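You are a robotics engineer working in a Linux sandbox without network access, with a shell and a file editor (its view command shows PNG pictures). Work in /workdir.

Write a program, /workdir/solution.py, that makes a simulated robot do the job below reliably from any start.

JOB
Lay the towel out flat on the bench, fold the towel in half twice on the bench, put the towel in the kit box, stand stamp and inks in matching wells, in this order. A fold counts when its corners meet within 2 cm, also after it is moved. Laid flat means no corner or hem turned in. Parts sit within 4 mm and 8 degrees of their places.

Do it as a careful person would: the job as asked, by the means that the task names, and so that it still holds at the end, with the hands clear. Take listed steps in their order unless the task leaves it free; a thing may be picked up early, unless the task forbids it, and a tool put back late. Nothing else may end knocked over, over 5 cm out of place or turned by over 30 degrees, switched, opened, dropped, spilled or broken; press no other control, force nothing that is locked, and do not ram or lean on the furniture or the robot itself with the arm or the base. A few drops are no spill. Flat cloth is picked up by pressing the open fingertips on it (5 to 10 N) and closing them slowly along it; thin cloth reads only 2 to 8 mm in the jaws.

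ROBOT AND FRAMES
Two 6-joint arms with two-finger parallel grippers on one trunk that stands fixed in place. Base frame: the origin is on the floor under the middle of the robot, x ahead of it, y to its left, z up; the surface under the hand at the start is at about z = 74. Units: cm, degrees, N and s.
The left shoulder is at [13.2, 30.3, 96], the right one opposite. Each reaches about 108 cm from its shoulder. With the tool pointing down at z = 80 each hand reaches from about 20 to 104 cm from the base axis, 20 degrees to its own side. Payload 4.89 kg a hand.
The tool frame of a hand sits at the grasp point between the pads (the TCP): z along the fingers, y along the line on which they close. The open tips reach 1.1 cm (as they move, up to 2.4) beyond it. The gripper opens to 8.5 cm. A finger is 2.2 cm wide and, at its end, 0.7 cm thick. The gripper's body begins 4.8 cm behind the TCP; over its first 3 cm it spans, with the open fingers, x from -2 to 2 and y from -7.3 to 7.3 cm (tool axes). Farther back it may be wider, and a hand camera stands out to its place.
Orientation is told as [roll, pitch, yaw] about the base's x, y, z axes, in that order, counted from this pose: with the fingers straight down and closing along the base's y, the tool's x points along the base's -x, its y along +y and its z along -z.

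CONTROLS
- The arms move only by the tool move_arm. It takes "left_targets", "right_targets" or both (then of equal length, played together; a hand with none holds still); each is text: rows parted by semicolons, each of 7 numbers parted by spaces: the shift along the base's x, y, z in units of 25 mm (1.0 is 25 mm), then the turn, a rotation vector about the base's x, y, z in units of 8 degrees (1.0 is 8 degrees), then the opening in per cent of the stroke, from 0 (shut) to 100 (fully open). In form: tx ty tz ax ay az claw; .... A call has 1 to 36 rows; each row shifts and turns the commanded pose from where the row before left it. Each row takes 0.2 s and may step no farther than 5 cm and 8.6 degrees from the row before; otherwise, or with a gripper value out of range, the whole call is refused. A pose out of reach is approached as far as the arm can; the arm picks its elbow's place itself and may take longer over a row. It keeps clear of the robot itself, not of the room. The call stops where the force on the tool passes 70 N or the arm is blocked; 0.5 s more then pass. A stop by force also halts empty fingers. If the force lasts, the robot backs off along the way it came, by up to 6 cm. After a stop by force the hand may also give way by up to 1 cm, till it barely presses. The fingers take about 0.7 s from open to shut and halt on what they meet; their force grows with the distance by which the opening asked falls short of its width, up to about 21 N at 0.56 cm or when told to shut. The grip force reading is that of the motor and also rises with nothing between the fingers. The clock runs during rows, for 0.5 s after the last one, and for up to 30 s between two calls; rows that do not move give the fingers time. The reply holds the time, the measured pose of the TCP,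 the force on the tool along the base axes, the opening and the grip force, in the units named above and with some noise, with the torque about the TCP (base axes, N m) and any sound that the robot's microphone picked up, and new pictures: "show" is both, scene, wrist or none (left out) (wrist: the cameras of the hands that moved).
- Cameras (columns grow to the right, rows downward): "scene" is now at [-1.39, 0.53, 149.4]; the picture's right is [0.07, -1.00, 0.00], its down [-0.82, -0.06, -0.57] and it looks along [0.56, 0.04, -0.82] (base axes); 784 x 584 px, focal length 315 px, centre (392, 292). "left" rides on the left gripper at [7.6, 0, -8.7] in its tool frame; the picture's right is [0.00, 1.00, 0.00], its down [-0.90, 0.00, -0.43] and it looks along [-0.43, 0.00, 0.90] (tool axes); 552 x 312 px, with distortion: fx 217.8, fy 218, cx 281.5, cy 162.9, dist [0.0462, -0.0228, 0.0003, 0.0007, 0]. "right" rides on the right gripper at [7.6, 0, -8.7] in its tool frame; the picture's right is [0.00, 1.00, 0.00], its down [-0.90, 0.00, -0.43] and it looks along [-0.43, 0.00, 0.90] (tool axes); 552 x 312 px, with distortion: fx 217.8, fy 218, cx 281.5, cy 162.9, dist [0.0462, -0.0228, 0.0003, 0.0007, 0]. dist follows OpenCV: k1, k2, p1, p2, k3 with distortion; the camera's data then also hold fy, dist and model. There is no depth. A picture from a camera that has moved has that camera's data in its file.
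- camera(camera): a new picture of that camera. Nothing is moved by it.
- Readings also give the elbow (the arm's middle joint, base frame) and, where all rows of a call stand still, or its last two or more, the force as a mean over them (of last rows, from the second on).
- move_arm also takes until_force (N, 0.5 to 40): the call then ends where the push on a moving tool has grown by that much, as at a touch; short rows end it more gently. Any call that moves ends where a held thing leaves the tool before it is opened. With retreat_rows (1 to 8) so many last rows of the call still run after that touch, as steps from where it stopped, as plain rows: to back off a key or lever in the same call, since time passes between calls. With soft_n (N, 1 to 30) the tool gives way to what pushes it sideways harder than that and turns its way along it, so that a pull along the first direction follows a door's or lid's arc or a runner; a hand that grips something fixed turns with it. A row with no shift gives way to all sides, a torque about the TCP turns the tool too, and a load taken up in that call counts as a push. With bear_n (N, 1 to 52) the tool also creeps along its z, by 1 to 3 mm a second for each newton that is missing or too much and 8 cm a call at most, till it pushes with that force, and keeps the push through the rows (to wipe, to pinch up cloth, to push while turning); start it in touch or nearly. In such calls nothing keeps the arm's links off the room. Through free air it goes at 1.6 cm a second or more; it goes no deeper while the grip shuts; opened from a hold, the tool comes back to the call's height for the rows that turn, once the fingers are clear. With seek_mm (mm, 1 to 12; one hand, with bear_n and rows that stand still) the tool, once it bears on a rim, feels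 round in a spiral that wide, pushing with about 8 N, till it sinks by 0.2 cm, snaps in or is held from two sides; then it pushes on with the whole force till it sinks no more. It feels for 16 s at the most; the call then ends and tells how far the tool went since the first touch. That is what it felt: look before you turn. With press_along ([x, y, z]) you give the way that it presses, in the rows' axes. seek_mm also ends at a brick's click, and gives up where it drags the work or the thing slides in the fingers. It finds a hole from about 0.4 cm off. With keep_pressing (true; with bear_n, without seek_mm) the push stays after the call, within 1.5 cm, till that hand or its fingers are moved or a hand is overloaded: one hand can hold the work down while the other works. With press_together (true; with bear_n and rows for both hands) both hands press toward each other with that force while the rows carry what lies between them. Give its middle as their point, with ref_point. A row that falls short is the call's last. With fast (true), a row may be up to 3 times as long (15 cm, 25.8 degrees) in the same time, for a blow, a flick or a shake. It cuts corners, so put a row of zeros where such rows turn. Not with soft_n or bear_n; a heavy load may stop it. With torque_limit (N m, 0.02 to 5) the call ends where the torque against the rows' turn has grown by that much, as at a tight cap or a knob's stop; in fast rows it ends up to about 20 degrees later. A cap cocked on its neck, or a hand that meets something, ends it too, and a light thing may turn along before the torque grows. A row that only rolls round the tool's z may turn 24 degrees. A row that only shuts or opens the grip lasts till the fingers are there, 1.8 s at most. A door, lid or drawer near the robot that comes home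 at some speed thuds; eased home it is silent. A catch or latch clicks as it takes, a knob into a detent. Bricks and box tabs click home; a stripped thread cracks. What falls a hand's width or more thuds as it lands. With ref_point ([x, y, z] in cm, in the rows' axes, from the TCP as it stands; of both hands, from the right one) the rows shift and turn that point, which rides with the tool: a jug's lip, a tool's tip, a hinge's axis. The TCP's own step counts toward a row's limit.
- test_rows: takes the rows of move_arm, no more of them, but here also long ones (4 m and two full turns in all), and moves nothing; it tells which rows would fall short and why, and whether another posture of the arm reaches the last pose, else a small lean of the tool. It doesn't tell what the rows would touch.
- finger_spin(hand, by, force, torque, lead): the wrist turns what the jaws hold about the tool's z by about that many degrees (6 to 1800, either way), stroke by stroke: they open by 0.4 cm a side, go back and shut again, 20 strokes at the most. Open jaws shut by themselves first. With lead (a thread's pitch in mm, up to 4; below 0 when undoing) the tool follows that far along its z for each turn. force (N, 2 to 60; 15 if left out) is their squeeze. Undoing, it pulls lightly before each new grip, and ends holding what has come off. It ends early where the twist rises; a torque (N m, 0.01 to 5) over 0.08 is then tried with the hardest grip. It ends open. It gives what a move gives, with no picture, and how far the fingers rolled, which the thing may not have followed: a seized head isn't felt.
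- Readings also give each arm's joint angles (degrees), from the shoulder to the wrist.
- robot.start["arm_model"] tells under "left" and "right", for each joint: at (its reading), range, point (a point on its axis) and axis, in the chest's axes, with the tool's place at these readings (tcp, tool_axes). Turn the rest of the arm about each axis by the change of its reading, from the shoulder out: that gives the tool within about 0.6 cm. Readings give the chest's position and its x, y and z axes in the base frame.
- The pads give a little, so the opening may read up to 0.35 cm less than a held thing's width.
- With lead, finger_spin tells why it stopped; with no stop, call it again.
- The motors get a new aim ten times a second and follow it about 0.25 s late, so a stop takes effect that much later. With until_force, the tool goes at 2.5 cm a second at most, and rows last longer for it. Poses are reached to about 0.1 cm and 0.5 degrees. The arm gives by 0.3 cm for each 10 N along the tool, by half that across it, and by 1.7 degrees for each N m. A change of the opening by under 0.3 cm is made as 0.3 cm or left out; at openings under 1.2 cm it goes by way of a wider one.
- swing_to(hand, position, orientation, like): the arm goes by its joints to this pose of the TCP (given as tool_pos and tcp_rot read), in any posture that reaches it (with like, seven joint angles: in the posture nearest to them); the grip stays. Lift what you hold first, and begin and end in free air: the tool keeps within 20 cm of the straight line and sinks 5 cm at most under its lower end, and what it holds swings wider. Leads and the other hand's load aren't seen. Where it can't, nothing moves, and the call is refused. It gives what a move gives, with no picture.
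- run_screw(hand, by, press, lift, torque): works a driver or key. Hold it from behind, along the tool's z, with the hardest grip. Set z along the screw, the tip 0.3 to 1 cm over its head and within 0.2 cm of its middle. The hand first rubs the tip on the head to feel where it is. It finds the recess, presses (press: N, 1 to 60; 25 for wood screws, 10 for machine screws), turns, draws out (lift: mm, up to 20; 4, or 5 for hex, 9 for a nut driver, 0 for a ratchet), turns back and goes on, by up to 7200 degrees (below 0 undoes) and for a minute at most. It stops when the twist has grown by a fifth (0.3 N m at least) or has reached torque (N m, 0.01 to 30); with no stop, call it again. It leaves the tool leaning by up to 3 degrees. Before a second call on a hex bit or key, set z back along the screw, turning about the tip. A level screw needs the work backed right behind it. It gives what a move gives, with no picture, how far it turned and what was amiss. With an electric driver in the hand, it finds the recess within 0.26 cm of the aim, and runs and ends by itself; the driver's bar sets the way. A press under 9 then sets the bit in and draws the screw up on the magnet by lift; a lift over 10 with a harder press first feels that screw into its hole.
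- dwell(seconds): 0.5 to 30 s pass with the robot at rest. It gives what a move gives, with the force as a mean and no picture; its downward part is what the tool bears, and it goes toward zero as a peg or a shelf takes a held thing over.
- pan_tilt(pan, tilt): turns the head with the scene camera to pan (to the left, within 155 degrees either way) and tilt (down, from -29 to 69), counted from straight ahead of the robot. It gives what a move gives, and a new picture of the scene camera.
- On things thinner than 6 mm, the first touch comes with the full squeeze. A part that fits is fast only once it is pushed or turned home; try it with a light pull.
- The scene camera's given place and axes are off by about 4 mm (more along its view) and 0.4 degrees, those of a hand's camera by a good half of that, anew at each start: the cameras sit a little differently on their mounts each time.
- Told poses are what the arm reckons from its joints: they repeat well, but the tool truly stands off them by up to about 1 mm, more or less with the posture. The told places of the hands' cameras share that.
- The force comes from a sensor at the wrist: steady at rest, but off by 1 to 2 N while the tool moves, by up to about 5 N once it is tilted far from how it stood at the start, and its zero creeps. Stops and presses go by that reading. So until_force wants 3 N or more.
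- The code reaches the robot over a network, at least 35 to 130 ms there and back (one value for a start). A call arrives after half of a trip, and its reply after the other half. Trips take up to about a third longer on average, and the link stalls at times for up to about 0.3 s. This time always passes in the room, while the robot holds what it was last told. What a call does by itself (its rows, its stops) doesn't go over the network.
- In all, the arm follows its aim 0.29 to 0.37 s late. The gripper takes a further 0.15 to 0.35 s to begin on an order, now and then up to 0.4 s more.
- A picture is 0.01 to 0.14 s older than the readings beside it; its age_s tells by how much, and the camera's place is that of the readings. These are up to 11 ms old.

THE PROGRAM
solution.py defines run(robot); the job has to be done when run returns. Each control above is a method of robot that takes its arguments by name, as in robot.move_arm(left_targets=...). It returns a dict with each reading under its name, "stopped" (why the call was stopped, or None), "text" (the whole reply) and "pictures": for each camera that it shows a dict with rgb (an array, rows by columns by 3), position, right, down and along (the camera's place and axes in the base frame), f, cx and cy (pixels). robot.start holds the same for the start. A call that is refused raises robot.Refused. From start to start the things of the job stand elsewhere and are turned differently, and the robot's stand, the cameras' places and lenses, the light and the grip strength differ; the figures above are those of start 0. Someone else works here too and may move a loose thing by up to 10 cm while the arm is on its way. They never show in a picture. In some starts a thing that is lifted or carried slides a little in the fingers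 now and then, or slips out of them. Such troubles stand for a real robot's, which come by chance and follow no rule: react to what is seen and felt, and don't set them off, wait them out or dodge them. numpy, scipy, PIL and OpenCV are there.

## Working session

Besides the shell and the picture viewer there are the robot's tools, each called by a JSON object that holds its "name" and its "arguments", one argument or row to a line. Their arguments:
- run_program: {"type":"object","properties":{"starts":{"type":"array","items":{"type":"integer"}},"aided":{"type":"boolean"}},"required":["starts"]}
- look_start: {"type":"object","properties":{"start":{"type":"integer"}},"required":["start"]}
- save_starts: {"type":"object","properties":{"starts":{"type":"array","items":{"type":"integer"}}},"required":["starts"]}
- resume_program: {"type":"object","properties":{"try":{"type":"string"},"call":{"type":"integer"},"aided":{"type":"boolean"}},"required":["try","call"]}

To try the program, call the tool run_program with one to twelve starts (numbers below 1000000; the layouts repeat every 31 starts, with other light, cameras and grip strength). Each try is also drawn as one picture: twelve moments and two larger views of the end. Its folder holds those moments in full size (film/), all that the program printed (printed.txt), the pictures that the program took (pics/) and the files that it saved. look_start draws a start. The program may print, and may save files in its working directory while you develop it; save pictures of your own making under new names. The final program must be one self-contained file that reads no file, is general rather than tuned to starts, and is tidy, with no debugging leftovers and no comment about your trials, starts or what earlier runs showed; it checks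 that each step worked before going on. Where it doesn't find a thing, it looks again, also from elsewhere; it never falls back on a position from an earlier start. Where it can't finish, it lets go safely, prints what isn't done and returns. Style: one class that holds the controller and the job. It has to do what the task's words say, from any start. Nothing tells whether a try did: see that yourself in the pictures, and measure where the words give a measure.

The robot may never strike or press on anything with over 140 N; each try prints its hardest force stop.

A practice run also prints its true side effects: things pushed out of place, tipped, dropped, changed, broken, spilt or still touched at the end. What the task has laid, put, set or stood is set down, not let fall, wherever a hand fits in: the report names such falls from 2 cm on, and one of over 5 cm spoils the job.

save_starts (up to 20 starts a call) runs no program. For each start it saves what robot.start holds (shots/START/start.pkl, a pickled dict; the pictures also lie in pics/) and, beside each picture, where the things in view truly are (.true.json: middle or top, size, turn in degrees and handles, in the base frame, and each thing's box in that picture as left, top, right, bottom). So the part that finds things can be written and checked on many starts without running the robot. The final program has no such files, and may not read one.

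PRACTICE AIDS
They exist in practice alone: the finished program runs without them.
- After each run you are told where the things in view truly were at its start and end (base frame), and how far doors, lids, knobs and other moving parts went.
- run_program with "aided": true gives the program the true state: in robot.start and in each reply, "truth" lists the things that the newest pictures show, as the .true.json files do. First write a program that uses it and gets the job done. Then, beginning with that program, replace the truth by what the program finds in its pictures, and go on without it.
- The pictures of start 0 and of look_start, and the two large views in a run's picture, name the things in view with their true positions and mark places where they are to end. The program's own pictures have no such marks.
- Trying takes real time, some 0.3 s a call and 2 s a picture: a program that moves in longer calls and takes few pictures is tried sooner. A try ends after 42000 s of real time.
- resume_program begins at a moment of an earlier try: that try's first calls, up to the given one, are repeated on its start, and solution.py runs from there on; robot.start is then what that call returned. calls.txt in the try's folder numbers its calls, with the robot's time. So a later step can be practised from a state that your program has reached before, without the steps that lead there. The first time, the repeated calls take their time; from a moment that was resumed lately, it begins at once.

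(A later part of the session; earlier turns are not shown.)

```bash
cd /workdir && cat dev/base.py dev/e2.py dev/e4.py && ls runs runs/004_start8 runs/004_start8/pics | head -80
```

```text
import time, pickle
import numpy as np, cv2
from scipy.spatial.transform import Rotation as Rot
DOWN = np.diag([-1.0, 1.0, -1.0])
def rpy(r=0,p=0,y=0): return Rot.from_euler('xyz',[r,p,y],degrees=True)
class B:
    def __init__(s, robot):
        s.r=robot; s.st=robot.start; s.claw={h:float(np.clip(s.st[h+'_grip_width']/8.5*100,0,100)) for h in('left','right')}
        for h in s.claw:
            if s.st[h+'_grip_force']>8: s.claw[h]=0.
        s.truth={}; s.upd(robot.start); s.t0=time.time()
    def upd(s,rep):
        s.st={**s.st,**rep}
        tr=rep.get('truth')
        if tr:
            if isinstance(tr,dict): tr=tr.get('things',[])
            for t in tr: s.truth[t['name']+('_top' if 'top' in t else '')]=t
        return rep
    def pos(s,h): return np.array(s.st[h+'_tool_pos'],float)
    def rot(s,h): return rpy(*s.st[h+'_tcp_rot'])
    def log(s,tag):
        print(f"[{time.time()-s.t0:.0f}s t={s.st['time']}] {tag}",*[f"{h[0]}:{s.st[h+'_tool_pos']} {s.st[h+'_tcp_rot']} F{s.st[h+'_force']} w{s.st[h+'_grip_width']} g{s.st[h+'_grip_force']}" for h in('left','right')],s.st.get('stopped'),flush=True)
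    def path(s,paths,step=4.0,turn=8.0,tag='',**kw):
        """paths: hand -> list of (pos,rot,claw)"""
        cur={h:(s.pos(h),s.rot(h),s.claw[h]) for h in paths}; rows={h:[] for h in paths}
        for i in range(len(next(iter(paths.values())))):
            tg={}; n=1
            for h in paths:
                w=tuple(paths[h][i])+(None,)*3
                p=cur[h][0] if w[0] is None else np.array(w[0],float); r=cur[h][1] if w[1] is None else w[1]; c=cur[h][2] if w[2] is None else w[2]
                tg[h]=(p,r,c)
                n=max(n,int(np.ceil(np.linalg.norm(p-cur[h][0])/step)),int(np.ceil(np.degrees((r*cur[h][1].inv()).magnitude())/turn)),w[3] or 1)
            for h in paths:
                p,r,c=tg[h]; d=(p-cur[h][0])/n/2.5; a=(r*cur[h][1].inv()).as_rotvec(degrees=True)/n/8
                for k in range(n): rows[h].append([*d,*a,cur[h][2]+(c-cur[h][2])*(k+1)/n])
                cur[h]=tg[h]
        N=len(next(iter(rows.values())))
        for i in range(0,N,36):
            args={h+'_targets':'; '.join(' '.join(f'{v:.4f}' for v in r) for r in rows[h][i:i+36]) for h in rows}
            rep=s.upd(s.r.move_arm(**args,**kw))
            for h in rows: s.claw[h]=rows[h][i:i+36][-1][6]
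            if rep['stopped']: break
        s.log(tag)
        return rep
    def go(s,h,p=None,r=None,c=None,n=None,**kw): return s.path({h:[(p,r,c,n)]},**kw)
    def cam(s,c):
        rep=s.upd(s.r.camera(camera=c)); return rep['pictures'][c]
    def look(s,p):
        d=np.array(p,float)-np.array([0,0,150.])
        rep=s.upd(s.r.pan_tilt(pan=float(np.degrees(np.arctan2(d[1],d[0]))),tilt=float(min(69,np.degrees(np.arctan2(-d[2],np.hypot(d[0],d[1])))))))
        return rep['pictures']['scene']
    def tw(s,tag=''):
        t=s.truth.get('towel'); print('   TOWEL',tag,{k:v for k,v in t.items() if k not in('name','box','corners')},flush=True); return t
    def pinch(s,g,op=50,n=6,force=7):
        """g: hand -> (xy, rot)"""
        s.path({h:[([*p[:2],max(84,s.pos(h)[2])],r,op),([*p[:2],77.5],r,op)] for h,(p,r) in g.items()},tag='above')
        for h,(p,r) in g.items():
            s.go(h,[*p[:2],74.5],until_force=4,step=1,tag='touch')
        rows='; '.join(f'{0.004*(-1)**k} 0 0 0 0 0 {op*(1-(k+1)/n):.1f}' for k in range(n))+'; 0 0 0 0 0 0 0'*3
        s.upd(s.r.move_arm(**{h+'_targets':rows for h in g},bear_n=force))
        for h in g: s.claw[h]=0
        s.log('pinch')
    def corners(s): return np.array(s.truth['towel']['own_corners'])
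import builtins
def print(*a,**k):
    k.pop('flush',None)
    with open('log.txt','a') as f: builtins.print(*a,file=f,**k)
def unit(v): return v/np.linalg.norm(v)
def run(robot):
    b=B(robot)
    t=b.tw(); bx,by,_=b.truth['bench_top']['top']
    x0=bx-41.5; y0=by+19.5; ym=y0+30
    c=np.array(t['own_corners'][0]); ce=np.array(t['centre'])
    d=(ce-c)[:2]; d/=np.linalg.norm(d)
    b.pinch({'left':(c[:2]+2*d,rpy(0,0,-60))})
    b.path({'left':[([c[0],c[1],100],),([x0+20,y0+6,136],rpy(0,0,-90)),(None,None,None,5)]},tag='hang'); b.tw()
    b.path({'left':[([x0+20,y0+8,129],),([x0+20,y0+45,100],)]},step=2.5,tag='trail',show='scene'); b.tw()
    C=b.corners(); c=C[2]
    b.go('right',[c[0],c[1]+2,92],rpy(0,0,90),tag='view',show='wrist')
    b.pinch({'right':(c[:2]+[0,2],rpy(0,0,90))})
    b.path({'left':[([x0+25,ym+22,112],)],'right':[([x0+25,ym-22,112],)]},tag='up'); b.tw()
    b.path({'left':[([x0+25,ym+30,112],)],'right':[([x0+25,ym-30,112],)]},until_force=3,step=1,tag='stretch',show='both'); b.tw()
    L=b.pos('left'); R=b.pos('right'); L[1]-=1; R[1]+=1
    b.path({'left':[([x0+38,L[1],104],),([x0+8,L[1],79],)],'right':[([x0+38,R[1],104],),([x0+8,R[1],79],)]},step=2.5,tag='lay'); b.tw()
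    b.path({'right':[(None,None,50),([x0+10,R[1],100],)]},tag='release',show='both'); b.tw()
    C=b.corners()
    far=3 if np.linalg.norm(C[3]-C[0])>np.linalg.norm(C[1]-C[0]) else 1
    c=C[far]
    d=(C[0]-c)[:2]/np.linalg.norm((C[0]-c)[:2])+(C[2]-c)[:2]/np.linalg.norm((C[2]-c)[:2]); d/=np.linalg.norm(d)
    a=np.degrees(np.arctan2(d[1],d[0]))%360
    b.pinch({'right':(c[:2]+2.2*d,rpy(0,0,min(a,135)))})
    b.path({'left':[([x0+25,ym+18,114],)],'right':[([x0+25,ym-18,114],rpy(0,0,90))]},tag='up'); b.tw()
    b.path({'left':[([x0+25,ym+30,114],)],'right':[([x0+25,ym-30,114],)]},until_force=3,step=1,tag='stretch',show='both'); b.tw()
    L=b.pos('left'); R=b.pos('right'); L[1]-=.7; R[1]+=.7
    b.path({'left':[([x0+42,L[1],108],),([x0+8,L[1],78],)],'right':[([x0+42,R[1],108],),([x0+8,R[1],78],)]},step=2.5,tag='lay'); b.tw()
    b.path({'left':[(None,None,50),([x0+8,L[1],90],),([x0+20,ym,105],rpy(),100)],'right':[(None,None,50),([x0+8,R[1],90],),([x0+8,ym-50,105],rpy(),100)]},tag='release',show='both'); b.tw()
def run(robot):
    b=B(robot)
    def look(c):
        b.path({'left':[([*b.pos('left')[:2],88],),([c[0]-5,c[1],112],rpy(),100)],'right':[([*b.pos('right')[:2],max(88,b.pos('right')[2])],),([50,-15,100],)]},tag='look',show='both'); b.tw()
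    def two(C):
        u=unit(C[3]-C[2]); n=np.array([u[1],-u[0]]); a=np.degrees(np.arctan2(n[1],n[0]))
        b.pinch({'left':(C[3]-1.1*u-0.8*n,rpy(0,0,a-90)),'right':(C[2]+1.1*u-0.8*n,rpy(0,0,a+90))},op=42,n=4)
        print('rel',np.round(b.corners()[3]-b.pos('left'),1),np.round(b.corners()[2]-b.pos('right'),1))
    two(b.corners()[:,:2])
    ym=24
    b.path({'left':[([50,ym+21.5,95],),([28,ym+21.5,114],)],'right':[([50,ym-21.5,95],),([28,ym-21.5,114],)]},step=3,tag='up'); b.tw()
    b.path({'left':[([28,ym+25,114],rpy(0,0,-90))],'right':[([28,ym-25,114],rpy(0,0,90))]},until_force=3,step=.4,tag='stretch',show='scene'); b.tw()
    L=b.pos('left'); R=b.pos('right'); L[1]-=.3; R[1]+=.3
    P=[(30,111),(38,106),(67,78),(70,76.9)]
    b.path({'left':[([x,L[1],z],) for x,z in P],'right':[([x,R[1],z],) for x,z in P]},step=2.5,tag='lay'); b.tw()
    b.path({'left':[(None,None,35)],'right':[(None,None,35)]},tag='open')
    look([52,24])
    C=b.corners()[:,:2]; two(C)
    u=unit(C[0]-C[1]); n=np.array([u[1],-u[0]])
    def arc(p,q,H,N=14):
        return [([*(p+(q-p)*(1-np.cos(t))/2),77+H*np.sin(t)],) for t in np.linspace(0,np.pi,N+1)[1:]]
    b.path({'left':arc(b.pos('left')[:2],C[0]-1.1*u+1.4*n,12),'right':arc(b.pos('right')[:2],C[1]+1.1*u+1.4*n,12)},step=2.5,tag='fold1',show='wrist'); b.tw()
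    b.path({'left':[(None,None,35)],'right':[(None,None,35)]},tag='open')
    look([44,24])
    C=b.corners()[:,:2]; u=unit(C[0]-C[1]); n=np.array([u[1],-u[0]]); a=np.degrees(np.arctan2(n[1],n[0]))
    b.pinch({'left':((C[0]+C[3])/2+7*n-1.1*u,rpy(0,0,a))},op=50,n=4); b.tw()
    A=arc(b.pos('left')[:2],(C[1]+C[2])/2+7*n+1.8*u,13)
    b.path({'left':A[:7]},step=2.5,tag='fold2a',show='both'); b.tw(); b.cam('right')
    A[-1][0][2]=77.4
    b.path({'left':A[7:]},step=2.5,tag='fold2b',show='both'); b.tw()
    b.path({'left':[(None,None,40)]},tag='open')
    look([44,14])
runs:
003_start1
004_start1
004_start25
004_start7
004_start8
005_start8
006_start8
007_start10
007_start13
007_start17
007_start24
007_start3
007_start6

runs/004_start8:
calls.txt
film
film.png
pics
printed.txt
solution.py

runs/004_start8/pics:
000_left.json
000_left.png
000_right.json
000_right.png
000_scene.json
000_scene.png
007_scene.json
007_scene.png
008_right.json
008_right.png
015_left.json
015_left.png
015_right.json
015_right.png
015_scene.json
015_scene.png
018_right.json
018_right.png
018_scene.json
018_scene.png
024_left.json
024_left.png
024_right.json
024_right.png
024_scene.json
024_scene.png
027_left.json
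027_left.png
027_right.json
027_right.png
027_scene.json
027_scene.png
```

View /workdir/start0/pics/000_scene.png

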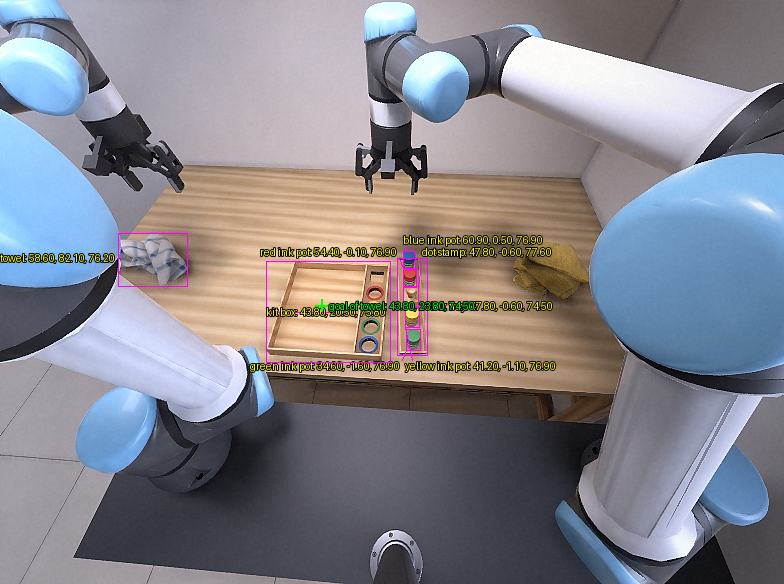

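View /workdir/start0/pics/000_left.png

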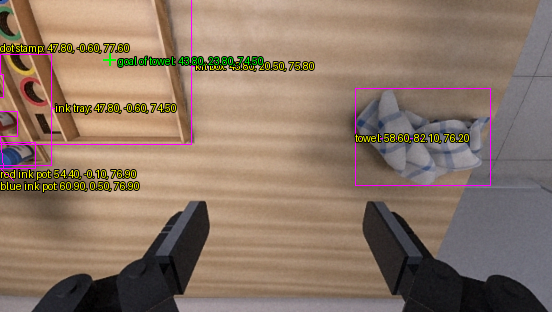

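```bash
cd /workdir && python3 - <<'E'
import re
s=open('src/30_survey.py').read()
s=s.replace('''        top = np.zeros(wooden.shape, np.uint8)
        if wooden.any():
            cv2.fillConvexPoly(top, cv2.convexHull(cv2.findNonZero(wooden.astype(np.uint8))), 1)
        inside = self.inside_edges(grid, wooden, top)
''','''        inside = self.inside_edges(grid, wooden)
''').replace('def inside_edges(self, grid, wooden, hull):','def inside_edges(self, grid, wooden):')
open('src/30_survey.py','w').write(s)
s=open('src/00_head.py').read()
s=s.replace("        self.site = None\n","        self.pots = {}\n        self.site = None\n")
open('src/00_head.py','w').write(s)
E
cat > dev/harness.py <<'E'

import builtins, pickle, time, sys, traceback
np.set_printoptions(precision=1, suppress=True, linewidth=200)
def log(*a):
    with open('log.txt','a') as f: builtins.print(*a,file=f)
def r1(v): return np.round(np.asarray(v,float),1).tolist()
class Dev(KitJob):
    def __init__(self, robot):
        super().__init__(robot); self.n=0; self.truth={}; self.t0=time.time(); self.note(robot.start,'start')
    def note(self,r,control):
        for t in r.get('truth') or []: self.truth[t['name']+('_top' if 'top' in t else '')]=t
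        with open('states.pkl','ab') as f: pickle.dump((self.n,control,{k:v for k,v in self.state.items() if k not in('pictures','truth')},dict(self.truth),dict(self.mount_error)),f)
    def call(self, control, **kw):
        names=[f.name for f in traceback.extract_stack()[:-1] if f.name not in('call','send','move','go','run','<module>','<dictcomp>','<listcomp>','picture','wrapper') and hasattr(self,f.name)]
        try: r=super().call(control,**kw)
        except self.robot.Refused as e:
            log('REFUSED',control,'/'.join(names),str(e)[:200]); raise
        self.n+=1; self.note(r,control); s=self.state
        hands=[h for h in HANDS if h+'_targets' in kw]
        log(f"{self.n} t{s['time']:.0f} r{time.time()-self.t0:.0f}",'/'.join(names[-3:]),kw.get('camera',''),*[f"{h[0]}{r1(self.pose(h))} F{r1(s[h+'_force'])} w{s[h+'_grip_width']}".replace(', ',',') for h in hands],(r.get('stopped') or '')[:90] if hands else '')
        return r
    def tw(self,tag=''):
        t=self.truth.get('towel')
        if t: log('   TOWEL',tag,str(t['own_corners']).replace(', ',','),t['lies_open'],t['top_z'])
    def keep(self,name,obj):
        pickle.dump(obj,open(name+'.pkl','wb'))
def guarded(f):
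    def run(robot):
        j=Dev(robot)
        try: f(j)
        except Exception: log(traceback.format_exc()); print('EXC',traceback.format_exc()[-300:])
    return run
E
cat > dev/w1.py <<'E'
@guarded
def run(j):
    j.survey()
    j.keep('survey',(j.bench,j.box,j.pots,j.site))
    T=j.truth; bx,by,_=T['bench_top']['top']
    log('edges',j.on_bench(np.array([[bx-41.5,by],[bx-41.5,by+60],[bx-30,by+79],[bx+20,by+79],[bx+41.5,by+40]])),'towel',j.bench.towel-T['towel']['centre'][:2],'box',np.round(j.box.centre-T['kit box']['centre'][:2],2).tolist(),round(j.heading(j.box.along),1),'pots',[np.round(j.pots[k]-T[k+' ink pot']['centre'][:2],2).tolist() for k in INKS],'site',j.site.centre,j.site.angle)
    c=np.array(T['dot stamp']['centre'][:2])
    for d,a in ((24,(0,0)),(22,(0,-7)),(22,(7,0))):
        j.travel({'right':j.viewpoint('right',c,d,90.,a)},over=82); j.picture('right')
    j.travel({'left':j.viewpoint('left',j.bench.towel,30,0.)}); j.picture('left')
E
dev/build.sh dev/harness.py dev/w1.py; python3 - <<'E'
import sys; sys.path.insert(0,'/workdir/dev')
from vis import *
for s in range(31):
    d,T=shot(s); k=[n for n in T if 'stamp' in n and 'goal' not in n][0]
    print(s,k,T[k].get('turn'),T.get('ink tray_top',T.get('ink tray',{})).get('turn'),end=' | ')
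print(T[k], list(T))
E
```

```text
0 dot stamp None None | 1 dot stamp None None | 2 dot stamp None None | 3 dot stamp None None | 4 dot stamp None None | 5 dot stamp None None | 6 dot stamp None None | 7 dot stamp None None | 8 dot stamp None None | 9 dot stamp None None | 10 dot stamp None None | 11 dot stamp None None | 12 dot stamp None None | 13 dot stamp None None | 14 dot stamp None None | 15 dot stamp None None | 16 dot stamp None None | 17 dot stamp None None | 18 dot stamp None None | 19 dot stamp None None | 20 dot stamp None None | 21 dot stamp None None | 22 dot stamp None None | 23 dot stamp None None | 24 dot stamp None None | 25 dot stamp None None | 26 dot stamp None None | 27 dot stamp None None | 28 dot stamp None None | 29 dot stamp None None | 30 dot stamp None None | {'name': 'dot stamp', 'centre': [62.8, -48.6, 77.6], 'size': [3.8, 3.8, 6.3], 'yaw': 170.0, 'tilt': 0, 'foot_top_z': [74.5, 80.8], 'box': [211, 159, 235, 188]} ['towel', 'bench_top', 'kit box_top', 'dot stamp', 'red ink pot', 'yellow ink pot', 'green ink pot', 'blue ink pot', 'kit box', 'ink tray']
```

```bash
cd /workdir && python3 - <<'E'
import sys; sys.path.insert(0,'/workdir/dev')
from vis import *
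for s in range(31):
    d,T=shot(s); a=T['dot stamp']; t=T['ink tray']
    print(s,a['yaw'],t['yaw'],a['tilt'],np.round(np.subtract(a['centre'],t['centre'])[:2],1),T['kit box']['yaw'],end=' | ')
E
```

```text
0 -175.0 -85.0 0 [0. 0.] -90.0 | 1 -177.0 -87.0 0 [0. 0.] -90.0 | 2 179.0 -91.0 0 [0. 0.] -90.0 | 3 178.0 -82.0 5 [-0.6  0.7] -90.0 | 4 -172.0 -82.0 0 [0. 0.] -90.0 | 5 179.0 -91.0 0 [0. 0.] -90.0 | 6 -81.0 -80.0 0 [-0.7 -0.8] -90.0 | 7 -176.0 -86.0 0 [0. 0.] -90.0 | 8 -170.0 -80.0 0 [0. 0.] -90.0 | 9 -174.0 -84.0 0 [0. 0.] -90.0 | 10 172.0 -98.0 0 [0. 0.] -90.0 | 11 178.0 -92.0 0 [0. 0.] -90.0 | 12 -177.0 -87.0 0 [0. 0.] -90.0 | 13 175.0 -95.0 0 [0. 0.] -90.0 | 14 -168.0 -78.0 0 [0. 0.] -90.0 | 15 -176.0 -86.0 0 [0. 0.] -90.0 | 16 176.0 -94.0 0 [0. 0.] -90.0 | 17 173.0 -97.0 0 [0. 0.] -90.0 | 18 -175.0 -85.0 0 [0. 0.] -90.0 | 19 175.0 -95.0 0 [0. 0.] -90.0 | 20 177.0 -93.0 0 [0. 0.] -90.0 | 21 173.0 -97.0 0 [0. 0.] -90.0 | 22 175.0 -95.0 0 [0. 0.] -90.0 | 23 -172.0 -82.0 0 [0. 0.] -90.0 | 24 175.0 -95.0 0 [0. 0.] -90.0 | 25 173.0 -97.0 0 [0. 0.] -90.0 | 26 180.0 -90.0 0 [0. 0.] -90.0 | 27 -78.0 -89.0 0 [ 0.9 -0.7] -90.0 | 28 176.0 -94.0 0 [0. 0.] -90.0 | 29 -175.0 -85.0 0 [0. 0.] -90.0 | 30 170.0 -100.0 0 [0. 0.] -90.0 | 
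```

{"name": "run_program", "arguments": {
  "starts": [0,1,3,6,16,17,27,29],
  "aided": true
}}

```text
start 0: the program ran to its end; ended at 23 s after 21 calls; force stops 0; side effects: none; picture: runs/008_start0/film.png
truly, at the start (base frame, cm): towel middle [58.6, 82.1, 76.2], its own corners [[53.9, 94.4, 74.1], [63.9, 83.2, 74.1], [48.6, 74.0, 74.4], [61.6, 92.4, 74.1]], 18% lying open; bench top [67.3, 15.5, 74.0], turned -90.0 degrees; kit box top [43.8, 23.8, 74.5], turned -90.0 degrees; dot stamp middle [47.8, -0.6, 77.6], turned -175.0 degrees; red ink pot middle [54.4, -0.1, 76.9], turned -85.0 degrees; yellow ink pot middle [41.2, -1.1, 76.9], turned -85.0 degrees; green ink pot middle [34.6, -1.6, 76.9], turned -85.0 degrees; blue ink pot middle [60.9, 0.5, 76.9], turned -85.0 degrees; ink tray middle [47.8, -0.6, 74.5], turned -85.0 degrees; kit box middle [43.8, 20.5, 75.8], turned -90.0 degrees
truly, at the end (base frame, cm): towel middle [58.6, 82.1, 76.2], its own corners [[53.9, 94.4, 74.1], [63.9, 83.2, 74.1], [48.6, 74.0, 74.4], [61.6, 92.4, 74.1]], 18% lying open; bench top [67.3, 15.5, 74.0], turned -90.0 degrees; kit box top [43.8, 23.8, 74.5], turned -90.0 degrees; dot stamp middle [47.8, -0.6, 77.6], turned -175.0 degrees; red ink pot middle [54.4, -0.1, 76.9], turned -85.0 degrees; yellow ink pot middle [41.2, -1.1, 76.9], turned -85.0 degrees; green ink pot middle [34.6, -1.6, 76.9], turned -85.0 degrees; blue ink pot middle [60.9, 0.5, 76.9], turned -85.0 degrees; ink tray middle [47.8, -0.6, 74.5], turned -85.0 degrees; kit box middle [43.8, 20.5, 75.8], turned -90.0 degrees

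start 1: the program ran to its end; ended at 17 s after 17 calls; force stops 0; side effects: none; picture: runs/008_start1/film.png
truly, at the start (base frame, cm): towel middle [75.6, 25.4, 76.8], its own corners [[71.7, 38.5, 74.1], [82.8, 27.7, 74.1], [62.9, 14.8, 74.1], [74.1, 34.4, 78.4]], 15% lying open; bench top [82.3, -29.5, 74.0], turned -90.0 degrees; kit box top [58.8, -21.2, 74.5], turned -90.0 degrees; dot stamp middle [59.9, -47.3, 77.6], turned -177.0 degrees; red ink pot middle [66.5, -47.0, 76.9], turned -87.0 degrees; yellow ink pot middle [53.4, -47.7, 76.9], turned -87.0 degrees; green ink pot middle [46.8, -48.0, 76.9], turned -87.0 degrees; blue ink pot middle [73.1, -46.6, 76.9], turned -87.0 degrees; ink tray middle [59.9, -47.3, 74.5], turned -87.0 degrees; kit box middle [58.8, -24.5, 75.8], turned -90.0 degrees
truly, at the end (base frame, cm): towel middle [75.6, 25.4, 76.8], its own corners [[71.7, 38.5, 74.1], [82.8, 27.7, 74.1], [62.9, 14.8, 74.1], [74.1, 34.4, 78.4]], 15% lying open; bench top [82.3, -29.5, 74.0], turned -90.0 degrees; kit box top [58.8, -21.2, 74.5], turned -90.0 degrees; dot stamp middle [59.9, -47.3, 77.6], turned -177.0 degrees; red ink pot middle [66.5, -47.0, 76.9], turned -87.0 degrees; yellow ink pot middle [53.4, -47.7, 76.9], turned -87.0 degrees; green ink pot middle [46.8, -48.0, 76.9], turned -87.0 degrees; blue ink pot middle [73.1, -46.6, 76.9], turned -87.0 degrees; ink tray middle [59.9, -47.3, 74.5], turned -87.0 degrees; kit box middle [58.8, -24.5, 75.8], turned -90.0 degrees

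start 3: the program ran to its end; ended at 17 s after 17 calls; force stops 0; side effects: none; picture: runs/008_start3/film.png
truly, at the start (base frame, cm): towel middle [79.0, 38.4, 76.7], its own corners [[74.9, 51.4, 74.1], [85.2, 40.2, 74.1], [67.4, 31.9, 74.1], [78.8, 51.9, 77.3]], 17% lying open; bench top [82.3, -19.5, 74.0], turned -90.0 degrees; kit box top [58.8, -11.2, 74.5], turned -90.0 degrees; dot stamp middle [59.2, -36.7, 77.8], turned 178.0 degrees; red ink pot middle [67.3, -35.8, 76.9], turned -55.0 degrees; yellow ink pot middle [53.2, -38.3, 76.9], turned -82.0 degrees; green ink pot middle [46.7, -39.2, 76.9], turned -82.0 degrees; blue ink pot middle [72.8, -35.6, 76.9], turned -82.0 degrees; ink tray middle [59.8, -37.4, 74.5], turned -82.0 degrees; kit box middle [58.8, -14.5, 75.8], turned -90.0 degrees
truly, at the end (base frame, cm): towel middle [79.0, 38.4, 76.7], its own corners [[74.9, 51.4, 74.1], [85.2, 40.2, 74.1], [67.4, 31.9, 74.1], [78.8, 51.9, 77.3]], 17% lying open; bench top [82.3, -19.5, 74.0], turned -90.0 degrees; kit box top [58.8, -11.2, 74.5], turned -90.0 degrees; dot stamp middle [59.2, -36.7, 77.8], turned 178.0 degrees; red ink pot middle [67.3, -35.8, 76.9], turned -55.0 degrees; yellow ink pot middle [53.2, -38.3, 76.9], turned -82.0 degrees; green ink pot middle [46.7, -39.2, 76.9], turned -82.0 degrees; blue ink pot middle [72.8, -35.6, 76.9], turned -82.0 degrees; ink tray middle [59.8, -37.4, 74.5], turned -82.0 degrees; kit box middle [58.8, -14.5, 75.8], turned -90.0 degrees

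start 6: the program ran to its end; ended at 17 s after 17 calls; force stops 0; side effects: none; picture: runs/008_start6/film.png
truly, at the start (base frame, cm): towel middle [79.7, 32.9, 76.8], its own corners [[80.4, 46.1, 74.1], [85.2, 31.4, 74.1], [64.9, 29.6, 74.1], [82.0, 40.7, 78.9]], 17% lying open; bench top [87.3, -24.5, 74.0], turned -90.0 degrees; kit box top [63.8, -16.2, 74.5], turned -90.0 degrees; dot stamp middle [67.1, -43.4, 77.6], turned -81.0 degrees; red ink pot middle [74.3, -41.4, 76.9], turned -80.0 degrees; yellow ink pot middle [61.3, -43.8, 76.9], turned -80.0 degrees; green ink pot middle [54.8, -45.0, 76.9], turned -80.0 degrees; blue ink pot middle [80.8, -40.2, 76.9], turned -80.0 degrees; ink tray middle [67.8, -42.6, 74.5], turned -80.0 degrees; kit box middle [63.8, -19.5, 75.8], turned -90.0 degrees
truly, at the end (base frame, cm): towel middle [79.7, 32.9, 76.8], its own corners [[80.4, 46.1, 74.1], [85.2, 31.4, 74.1], [64.9, 29.6, 74.1], [82.0, 40.7, 78.9]], 17% lying open; bench top [87.3, -24.5, 74.0], turned -90.0 degrees; kit box top [63.8, -16.2, 74.5], turned -90.0 degrees; dot stamp middle [67.1, -43.4, 77.6], turned -81.0 degrees; red ink pot middle [74.3, -41.4, 76.9], turned -80.0 degrees; yellow ink pot middle [61.3, -43.8, 76.9], turned -80.0 degrees; green ink pot middle [54.8, -45.0, 76.9], turned -80.0 degrees; blue ink pot middle [80.8, -40.2, 76.9], turned -80.0 degrees; ink tray middle [67.8, -42.6, 74.5], turned -80.0 degrees; kit box middle [63.8, -19.5, 75.8], turned -90.0 degrees

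start 16: the program ran to its end; ended at 20 s after 21 calls; force stops 0; side effects: none; picture: runs/008_start16/film.png
truly, at the start (base frame, cm): towel middle [68.4, 85.1, 77.0], its own corners [[62.0, 96.3, 74.1], [74.4, 87.3, 74.1], [59.4, 74.8, 74.1], [69.8, 95.5, 79.1]], 14% lying open; bench top [72.3, 20.5, 74.0], turned -90.0 degrees; kit box top [48.8, 28.8, 74.5], turned -90.0 degrees; dot stamp middle [53.6, 0.7, 77.6], turned 176.0 degrees; red ink pot middle [60.2, 0.2, 76.9], turned -94.0 degrees; yellow ink pot middle [47.0, 1.2, 76.9], turned -94.0 degrees; green ink pot middle [40.4, 1.6, 76.9], turned -94.0 degrees; blue ink pot middle [66.8, -0.2, 76.9], turned -94.0 degrees; ink tray middle [53.6, 0.7, 74.5], turned -94.0 degrees; kit box middle [48.8, 25.5, 75.8], turned -90.0 degrees
truly, at the end (base frame, cm): towel middle [68.4, 85.1, 77.0], its own corners [[62.0, 96.3, 74.1], [74.4, 87.3, 74.1], [59.4, 74.8, 74.1], [69.8, 95.5, 79.1]], 14% lying open; bench top [72.3, 20.5, 74.0], turned -90.0 degrees; kit box top [48.8, 28.8, 74.5], turned -90.0 degrees; dot stamp middle [53.6, 0.7, 77.6], turned 176.0 degrees; red ink pot middle [60.2, 0.2, 76.9], turned -94.0 degrees; yellow ink pot middle [47.0, 1.2, 76.9], turned -94.0 degrees; green ink pot middle [40.4, 1.6, 76.9], turned -94.0 degrees; blue ink pot middle [66.8, -0.2, 76.9], turned -94.0 degrees; ink tray middle [53.6, 0.7, 74.5], turned -94.0 degrees; kit box middle [48.8, 25.5, 75.8], turned -90.0 degrees

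start 17: the program ran to its end; ended at 16 s after 17 calls; force stops 0; side effects: none; picture: runs/008_start17/film.png
truly, at the start (base frame, cm): towel middle [94.3, 36.6, 76.5], its own corners [[89.0, 48.9, 74.2], [100.1, 38.1, 74.1], [84.3, 32.8, 74.1], [95.1, 47.9, 77.5]], 19% lying open; bench top [102.3, -19.5, 74.0], turned -90.0 degrees; kit box top [78.8, -11.2, 74.5], turned -90.0 degrees; dot stamp middle [82.3, -36.9, 77.6], turned 173.0 degrees; red ink pot middle [88.9, -37.7, 76.9], turned -97.0 degrees; yellow ink pot middle [75.8, -36.0, 76.9], turned -97.0 degrees; green ink pot middle [69.3, -35.2, 76.9], turned -97.0 degrees; blue ink pot middle [95.2, -37.4, 76.9], turned -163.0 degrees; ink tray middle [82.3, -36.9, 74.5], turned -97.0 degrees; kit box middle [78.8, -14.5, 75.8], turned -90.0 degrees
truly, at the end (base frame, cm): towel middle [94.3, 36.6, 76.5], its own corners [[89.0, 48.9, 74.2], [100.1, 38.1, 74.1], [84.3, 32.8, 74.1], [95.1, 47.9, 77.5]], 19% lying open; bench top [102.3, -19.5, 74.0], turned -90.0 degrees; kit box top [78.8, -11.2, 74.5], turned -90.0 degrees; dot stamp middle [82.3, -36.9, 77.6], turned 173.0 degrees; red ink pot middle [88.9, -37.7, 76.9], turned -97.0 degrees; yellow ink pot middle [75.8, -36.0, 76.9], turned -97.0 degrees; green ink pot middle [69.3, -35.2, 76.9], turned -97.0 degrees; blue ink pot middle [95.2, -37.4, 76.9], turned -163.0 degrees; ink tray middle [82.3, -36.9, 74.5], turned -97.0 degrees; kit box middle [78.8, -14.5, 75.8], turned -90.0 degrees

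start 27: the program ran to its end; ended at 17 s after 17 calls; force stops 0; side effects: none; picture: runs/008_start27/film.png
truly, at the start (base frame, cm): towel middle [68.1, 37.6, 76.2], its own corners [[67.6, 50.8, 74.1], [73.5, 36.9, 74.1], [51.5, 34.9, 74.1], [74.1, 46.7, 74.1]], 20% lying open; bench top [82.3, -19.5, 74.0], turned -90.0 degrees; kit box top [58.8, -11.2, 74.5], turned -90.0 degrees; dot stamp middle [61.0, -39.8, 77.6], turned -78.0 degrees; red ink pot middle [67.8, -39.9, 76.9], turned 178.0 degrees; yellow ink pot middle [53.5, -39.3, 76.9], turned -89.0 degrees; green ink pot middle [46.9, -39.4, 76.9], turned -89.0 degrees; blue ink pot middle [73.7, -39.8, 76.9], turned 107.0 degrees; ink tray middle [60.1, -39.1, 74.5], turned -89.0 degrees; kit box middle [58.8, -14.5, 75.8], turned -90.0 degrees; yellow t-shirt middle [77.0, -77.5, 76.2], its own corners (two of the hem, then the upper outer ends) [[71.9, -79.8, 74.3], [77.4, -76.9, 74.2], [80.2, -83.7, 74.1], [72.6, -66.0, 74.1]], the middle of its top edge [81.5, -74.0, 74.2], 22% lying open
truly, at the end (base frame, cm): towel middle [68.1, 37.6, 76.2], its own corners [[67.6, 50.8, 74.1], [73.5, 36.9, 74.1], [51.5, 34.9, 74.1], [74.1, 46.7, 74.1]], 20% lying open; bench top [82.3, -19.5, 74.0], turned -90.0 degrees; kit box top [58.8, -11.2, 74.5], turned -90.0 degrees; dot stamp middle [61.0, -39.8, 77.6], turned -78.0 degrees; red ink pot middle [67.8, -39.9, 76.9], turned 178.0 degrees; yellow ink pot middle [53.5, -39.3, 76.9], turned -89.0 degrees; green ink pot middle [46.9, -39.4, 76.9], turned -89.0 degrees; blue ink pot middle [73.7, -39.8, 76.9], turned 107.0 degrees; ink tray middle [60.1, -39.1, 74.5], turned -89.0 degrees; kit box middle [58.8, -14.5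, 75.8], turned -90.0 degrees; yellow t-shirt middle [77.0, -77.5, 76.2], its own corners (two of the hem, then the upper outer ends) [[71.9, -79.8, 74.3], [77.4, -76.9, 74.2], [80.2, -83.7, 74.1], [72.6, -66.0, 74.1]], the middle of its top edge [81.5, -74.0, 74.2], 22% lying open

start 29: the program ran to its end; ended at 17 s after 17 calls; force stops 0; side effects: none; picture: runs/008_start29/film.png
truly, at the start (base frame, cm): towel middle [75.5, 8.5, 76.5], its own corners [[66.1, 18.9, 74.1], [80.6, 13.0, 74.1], [66.6, -3.4, 74.1], [73.0, 19.3, 76.6]], 18% lying open; bench top [87.3, -54.5, 74.0], turned -90.0 degrees; kit box top [63.8, -46.2, 74.5], turned -90.0 degrees; dot stamp middle [68.6, -71.1, 77.6], turned -175.0 degrees; red ink pot middle [76.4, -71.1, 76.9], turned -84.0 degrees; yellow ink pot middle [62.0, -71.6, 76.9], turned -85.0 degrees; green ink pot middle [55.4, -72.2, 76.9], turned -85.0 degrees; blue ink pot middle [81.7, -70.1, 76.9], turned -85.0 degrees; kit box middle [63.8, -49.5, 75.8], turned -90.0 degrees; ink tray middle [68.6, -71.1, 74.5], turned -85.0 degrees
truly, at the end (base frame, cm): towel middle [75.5, 8.5, 76.5], its own corners [[66.1, 18.9, 74.1], [80.6, 13.0, 74.1], [66.6, -3.4, 74.1], [73.0, 19.3, 76.6]], 18% lying open; bench top [87.3, -54.5, 74.0], turned -90.0 degrees; kit box top [63.8, -46.2, 74.5], turned -90.0 degrees; dot stamp middle [68.6, -71.1, 77.6], turned -175.0 degrees; red ink pot middle [76.4, -71.1, 76.9], turned -84.0 degrees; yellow ink pot middle [62.0, -71.6, 76.9], turned -85.0 degrees; green ink pot middle [55.4, -72.2, 76.9], turned -85.0 degrees; blue ink pot middle [81.7, -70.1, 76.9], turned -85.0 degrees; ink tray middle [68.6, -71.1, 74.5], turned -85.0 degrees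; kit box middle [63.8, -49.5, 75.8], turned -90.0 degrees
```

```bash
cd /workdir && grep -h -E "edges|Error|REFUSED" runs/008_*/log.txt; cat runs/008_start0/log.txt | cut -c1-200; ls runs/008_start1/pics | grep png | tr '\n' ' '; cd dev; python3 mont.py ../tmp/a.png 3 1.0 ../runs/008_start{1,6,3,27}/pics/0{11,13,15}_right.png
```

```text
edges [ 2.3  3.4 -3.6 -2.7 -1.5] towel [ 0.8 -1.5] box [-0.11, 0.04] 0.3 pots [[-0.3, 0.0], [0.0, -0.1], [0.0, 0.0], [-0.3, -0.1]] site [85.  1.] 0.0
edges [ 1.3  1.8 -0.3  0.1  0.4] towel [ 1.2 -0. ] box [0.03, 0.03] 0.1 pots [[0.0, 0.0], [0.3, -0.1], [0.2, -0.1], [0.0, 0.0]] site [65. 20.] 0.0
edges [2.  2.  1.8 1.8 1.5] towel [ 0.6 -5.8] box [-0.0, 0.0] 0.0 pots [[-0.1, 0.1], [0.2, -0.1], [0.2, 0.0], [-0.3, 0.0]] site [73. 66.] -45.0
edges [1.5 1.5 0.2 0.2 0.2] towel [2.4 1.4] box [-0.1, 0.1] -0.0 pots [[-0.1, 0.0], [0.1, -0.1], [0.0, 0.0], [-0.2, 0.1]] site [83. 30.] -5.0
edges [ 0.9  1.4  0.2  0.6 -0.2] towel [0.3 0.4] box [-0.15, -0.02] 0.6 pots [[0.0, -0.1], [0.2, -0.1], [0.3, -0.1], [-0.2, -0.1]] site [64. 30.] 0.0
edges [ 1.1  1.  -0.3 -0.3  0.4] towel [ 1.6 -0.1] box [0.09, -0.03] 0.4 pots [[0.1, -0.1], [0.4, -0.2], [0.5, -0.1], [0.1, 0.0]] site [69. -5.] 0.0
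edges [ 1.   1.  -0.8 -0.8  0.5] towel [2.4 0.7] box [0.11, 0.26] -0.3 pots [[0.0, 0.1], [0.3, 0.1], [0.2, 0.2], [-0.1, 0.0]] site [63. 30.] 0.0
edges [ 1.   1.   0.8  0.7 -1.1] towel [1.6 1.3] box [-0.04, -0.21] 0.3 pots [[-0.1, -0.1], [0.2, -0.2], [0.2, -0.1], [-0.2, -0.1]] site [70. 25.] 0.0
1 t0 r1 survey left 
2 t0 r1 survey right 
3 t0 r2 survey scene 
4 t3 r3 survey  l[60.0,60.0,116.0,-70.2,0.0,0.0] F[-0.2,0.2,-0.3] w8.51 r[60.0,11.1,115.9,70.1,-0.1,0.0] F[0.1,0.1,-0.7] w8.51 
5 t5 r5 survey  
6 t5 r6 survey left 
7 t5 r6 survey right 
8 t7 r8 survey/find_kit/travel  r[50.0,6.8,104.5,89.8,0.0,0.1] F[0.0,0.1,-0.3] w8.51 
9 t7 r8 survey/find_kit right 
10 t10 r11 survey/find_kit/travel  r[50.0,16.1,108.5,90.2,0.1,-0.1] F[-0.8,-0.2,-0.7] w8.51 
11 t10 r12 survey/find_kit right 
12 t13 r14 survey/find_kit/travel  r[42.0,-2.4,112.4,90.2,0.1,0.0] F[-0.6,0.1,-1.0] w8.51 
13 t13 r15 survey/find_kit right 
edges [ 2.3  3.4 -3.6 -2.7 -1.5] towel [ 0.8 -1.5] box [-0.11, 0.04] 0.3 pots [[-0.3, 0.0], [0.0, -0.1], [0.0, 0.0], [-0.3, -0.1]] site [85.  1.] 0.0
14 t16 r17 travel  r[47.7,3.4,86.7,89.7,-0.1,0.3] F[-0.3,-0.1,-0.2] w8.51 
15 t16 r18  right 
16 t18 r19 travel  r[47.8,-3.3,84.7,90.2,0.1,-0.2] F[-0.5,0.3,-0.4] w8.51 
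17 t18 r19  right 
18 t19 r21 travel  r[54.8,3.7,84.6,90.2,0.0,-0.3] F[-0.4,-0.2,-0.3] w8.51 
19 t19 r21  right 
20 t22 r23 travel  l[62.5,80.6,92.6,0.2,-0.1,0.1] F[-0.7,0.1,-0.1] w8.51 
21 t22 r23  left 
000_left.png 000_right.png 000_scene.png 001_left.png 002_right.png 003_scene.png 005_scene.png 006_left.png 007_right.png 009_right.png 012_right.png 014_right.png 016_right.png 019_left.png [ WARN:0@0.011] global loadsave.cpp:275 findDecoder imread_('../runs/008_start1/pics/011_right.png'): can't open/read file: check file path/integrity
[ WARN:0@0.012] global loadsave.cpp:275 findDecoder imread_('../runs/008_start1/pics/013_right.png'): can't open/read file: check file path/integrity
[ WARN:0@0.012] global loadsave.cpp:275 findDecoder imread_('../runs/008_start1/pics/015_right.png'): can't open/read file: check file path/integrity
[ WARN:0@0.012] global loadsave.cpp:275 findDecoder imread_('../runs/008_start6/pics/011_right.png'): can't open/read file: check file path/integrity
[ WARN:0@0.012] global loadsave.cpp:275 findDecoder imread_('../runs/008_start6/pics/013_right.png'): can't open/read file: check file path/integrity
[ WARN:0@0.012] global loadsave.cpp:275 findDecoder imread_('../runs/008_start6/pics/015_right.png'): can't open/read file: check file path/integrity
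[ WARN:0@0.012] global loadsave.cpp:275 findDecoder imread_('../runs/008_start3/pics/011_right.png'): can't open/read file: check file path/integrity
[ WARN:0@0.012] global loadsave.cpp:275 findDecoder imread_('../runs/008_start3/pics/013_right.png'): can't open/read file: check file path/integrity
[ WARN:0@0.012] global loadsave.cpp:275 findDecoder imread_('../runs/008_start3/pics/015_right.png'): can't open/read file: check file path/integrity
[ WARN:0@0.012] global loadsave.cpp:275 findDecoder imread_('../runs/008_start27/pics/011_right.png'): can't open/read file: check file path/integrity
[ WARN:0@0.012] global loadsave.cpp:275 findDecoder imread_('../runs/008_start27/pics/013_right.png'): can't open/read file: check file path/integrity
[ WARN:0@0.012] global loadsave.cpp:275 findDecoder imread_('../runs/008_start27/pics/015_right.png'): can't open/read file: check file path/integrity
Traceback (most recent call last):
  File "/workdir/dev/mont.py", line 15, in <module>
    mont(sys.argv[4:],sys.argv[1],int(sys.argv[2]),float(sys.argv[3]))
    ~~~~^^^^^^^^^^^^^^^^^^^^^^^^^^^^^^^^^^^^^^^^^^^^^^^^^^^^^^^^^^^^^^
  File "/workdir/dev/mont.py", line 9, in mont
    H=max(i.shape[0] for i in ims);W=max(i.shape[1] for i in ims)
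  File "/workdir/dev/mont.py", line 9, in <genexpr>
    H=max(i.shape[0] for i in ims);W=max(i.shape[1] for i in ims)
          ^^^^^^^
AttributeError: 'NoneType' object has no attribute 'shape'
```

View /workdir/tmp/a.png

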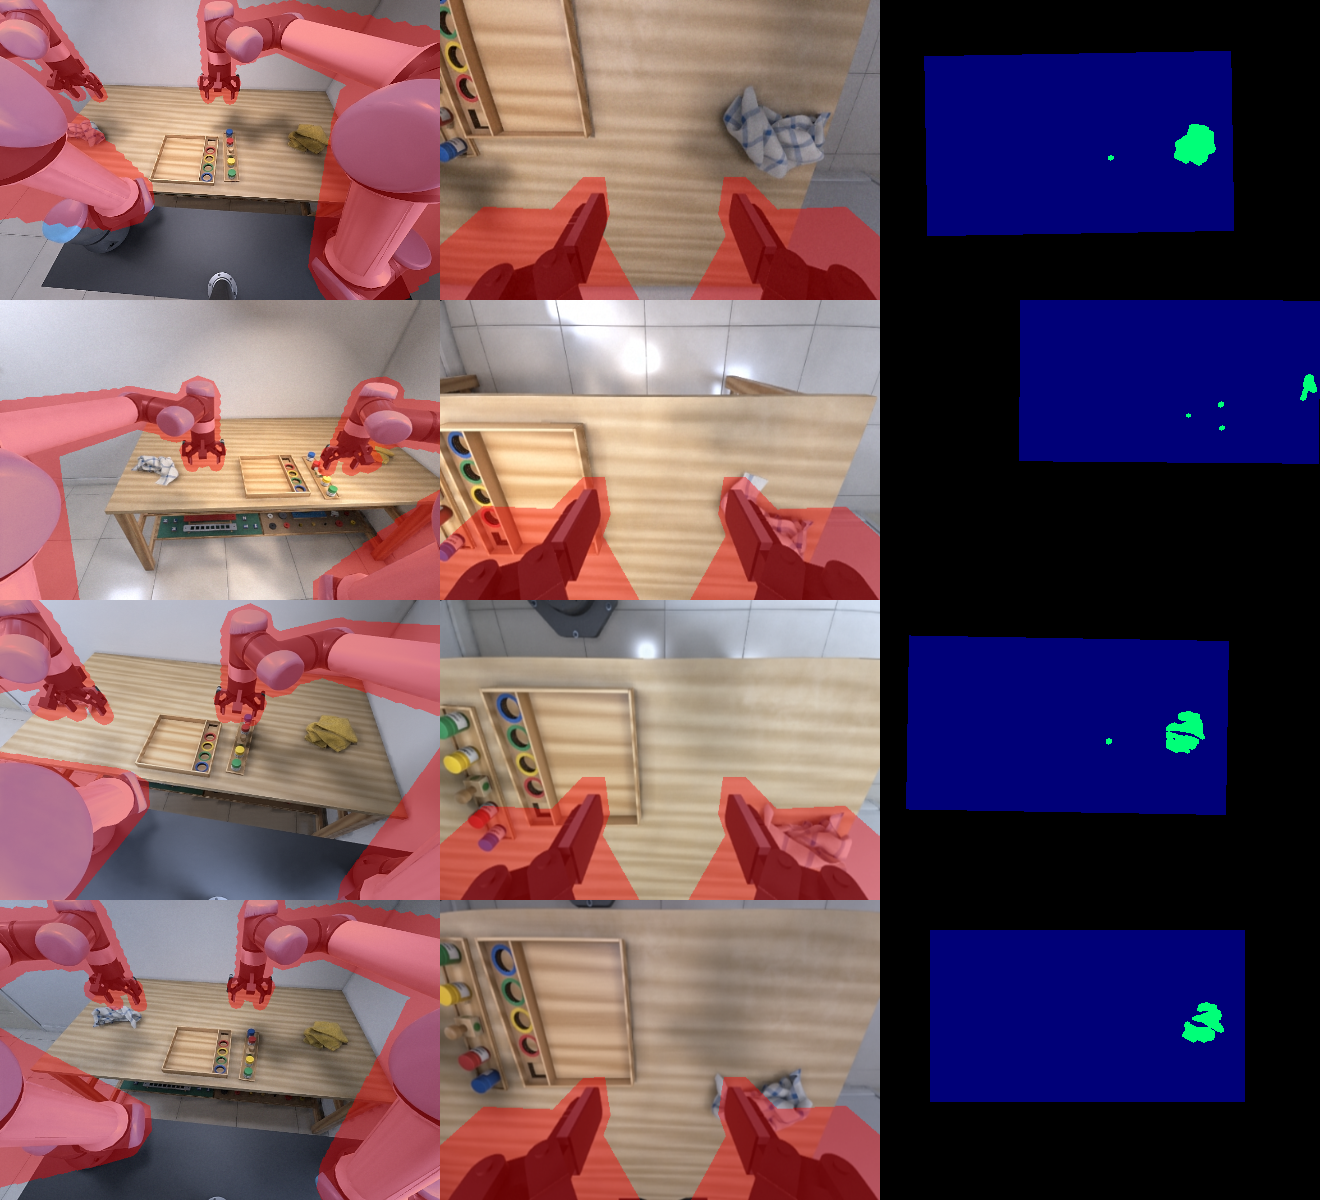

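```bash
cd /workdir && cat runs/008_start1/log.txt | cut -c1-100 | tail -12; tail -5 runs/008_start1/calls.txt | cut -c1-100; cd dev; python3 mont.py ../tmp/a.png 3 1.0 $(for s in 1 6 3 27; do ls ../runs/008_start$s/pics/*_right.png | tail -3; done)
```

```text
7 t5 r6 survey right 
8 t7 r7 survey/find_kit/travel  r[66.0,-45.7,104.5,89.9,0.1,-0.1] F[0.1,0.8,0.3] w8.51 
9 t7 r8 survey/find_kit right 
edges [ 1.3  1.8 -0.3  0.1  0.4] towel [ 1.2 -0. ] box [0.03, 0.03] 0.1 pots [[0.0, 0.0], [0.3, -0.1
10 t10 r10 travel  r[59.9,-43.4,86.7,90.3,0.0,0.0] F[0.4,0.5,0.3] w8.51 
11 t10 r11  right 
12 t12 r12 travel  r[59.9,-50.0,84.6,89.9,-0.1,0.0] F[0.0,0.4,0.1] w8.51 
13 t12 r13  right 
14 t14 r14 travel  r[66.9,-42.9,84.7,89.9,-0.1,0.0] F[-0.3,-0.4,0.3] w8.51 
15 t14 r15  right 
16 t16 r17 travel  l[80.0,25.4,92.6,-0.1,-0.3,-0.1] F[0.0,-0.1,0.3] w8.51 
17 t16 r17  left 
13 11.7 s camera
14 13.5 s move_arm
15 13.6 s camera
16 16.5 s move_arm
17 16.6 s camera
```

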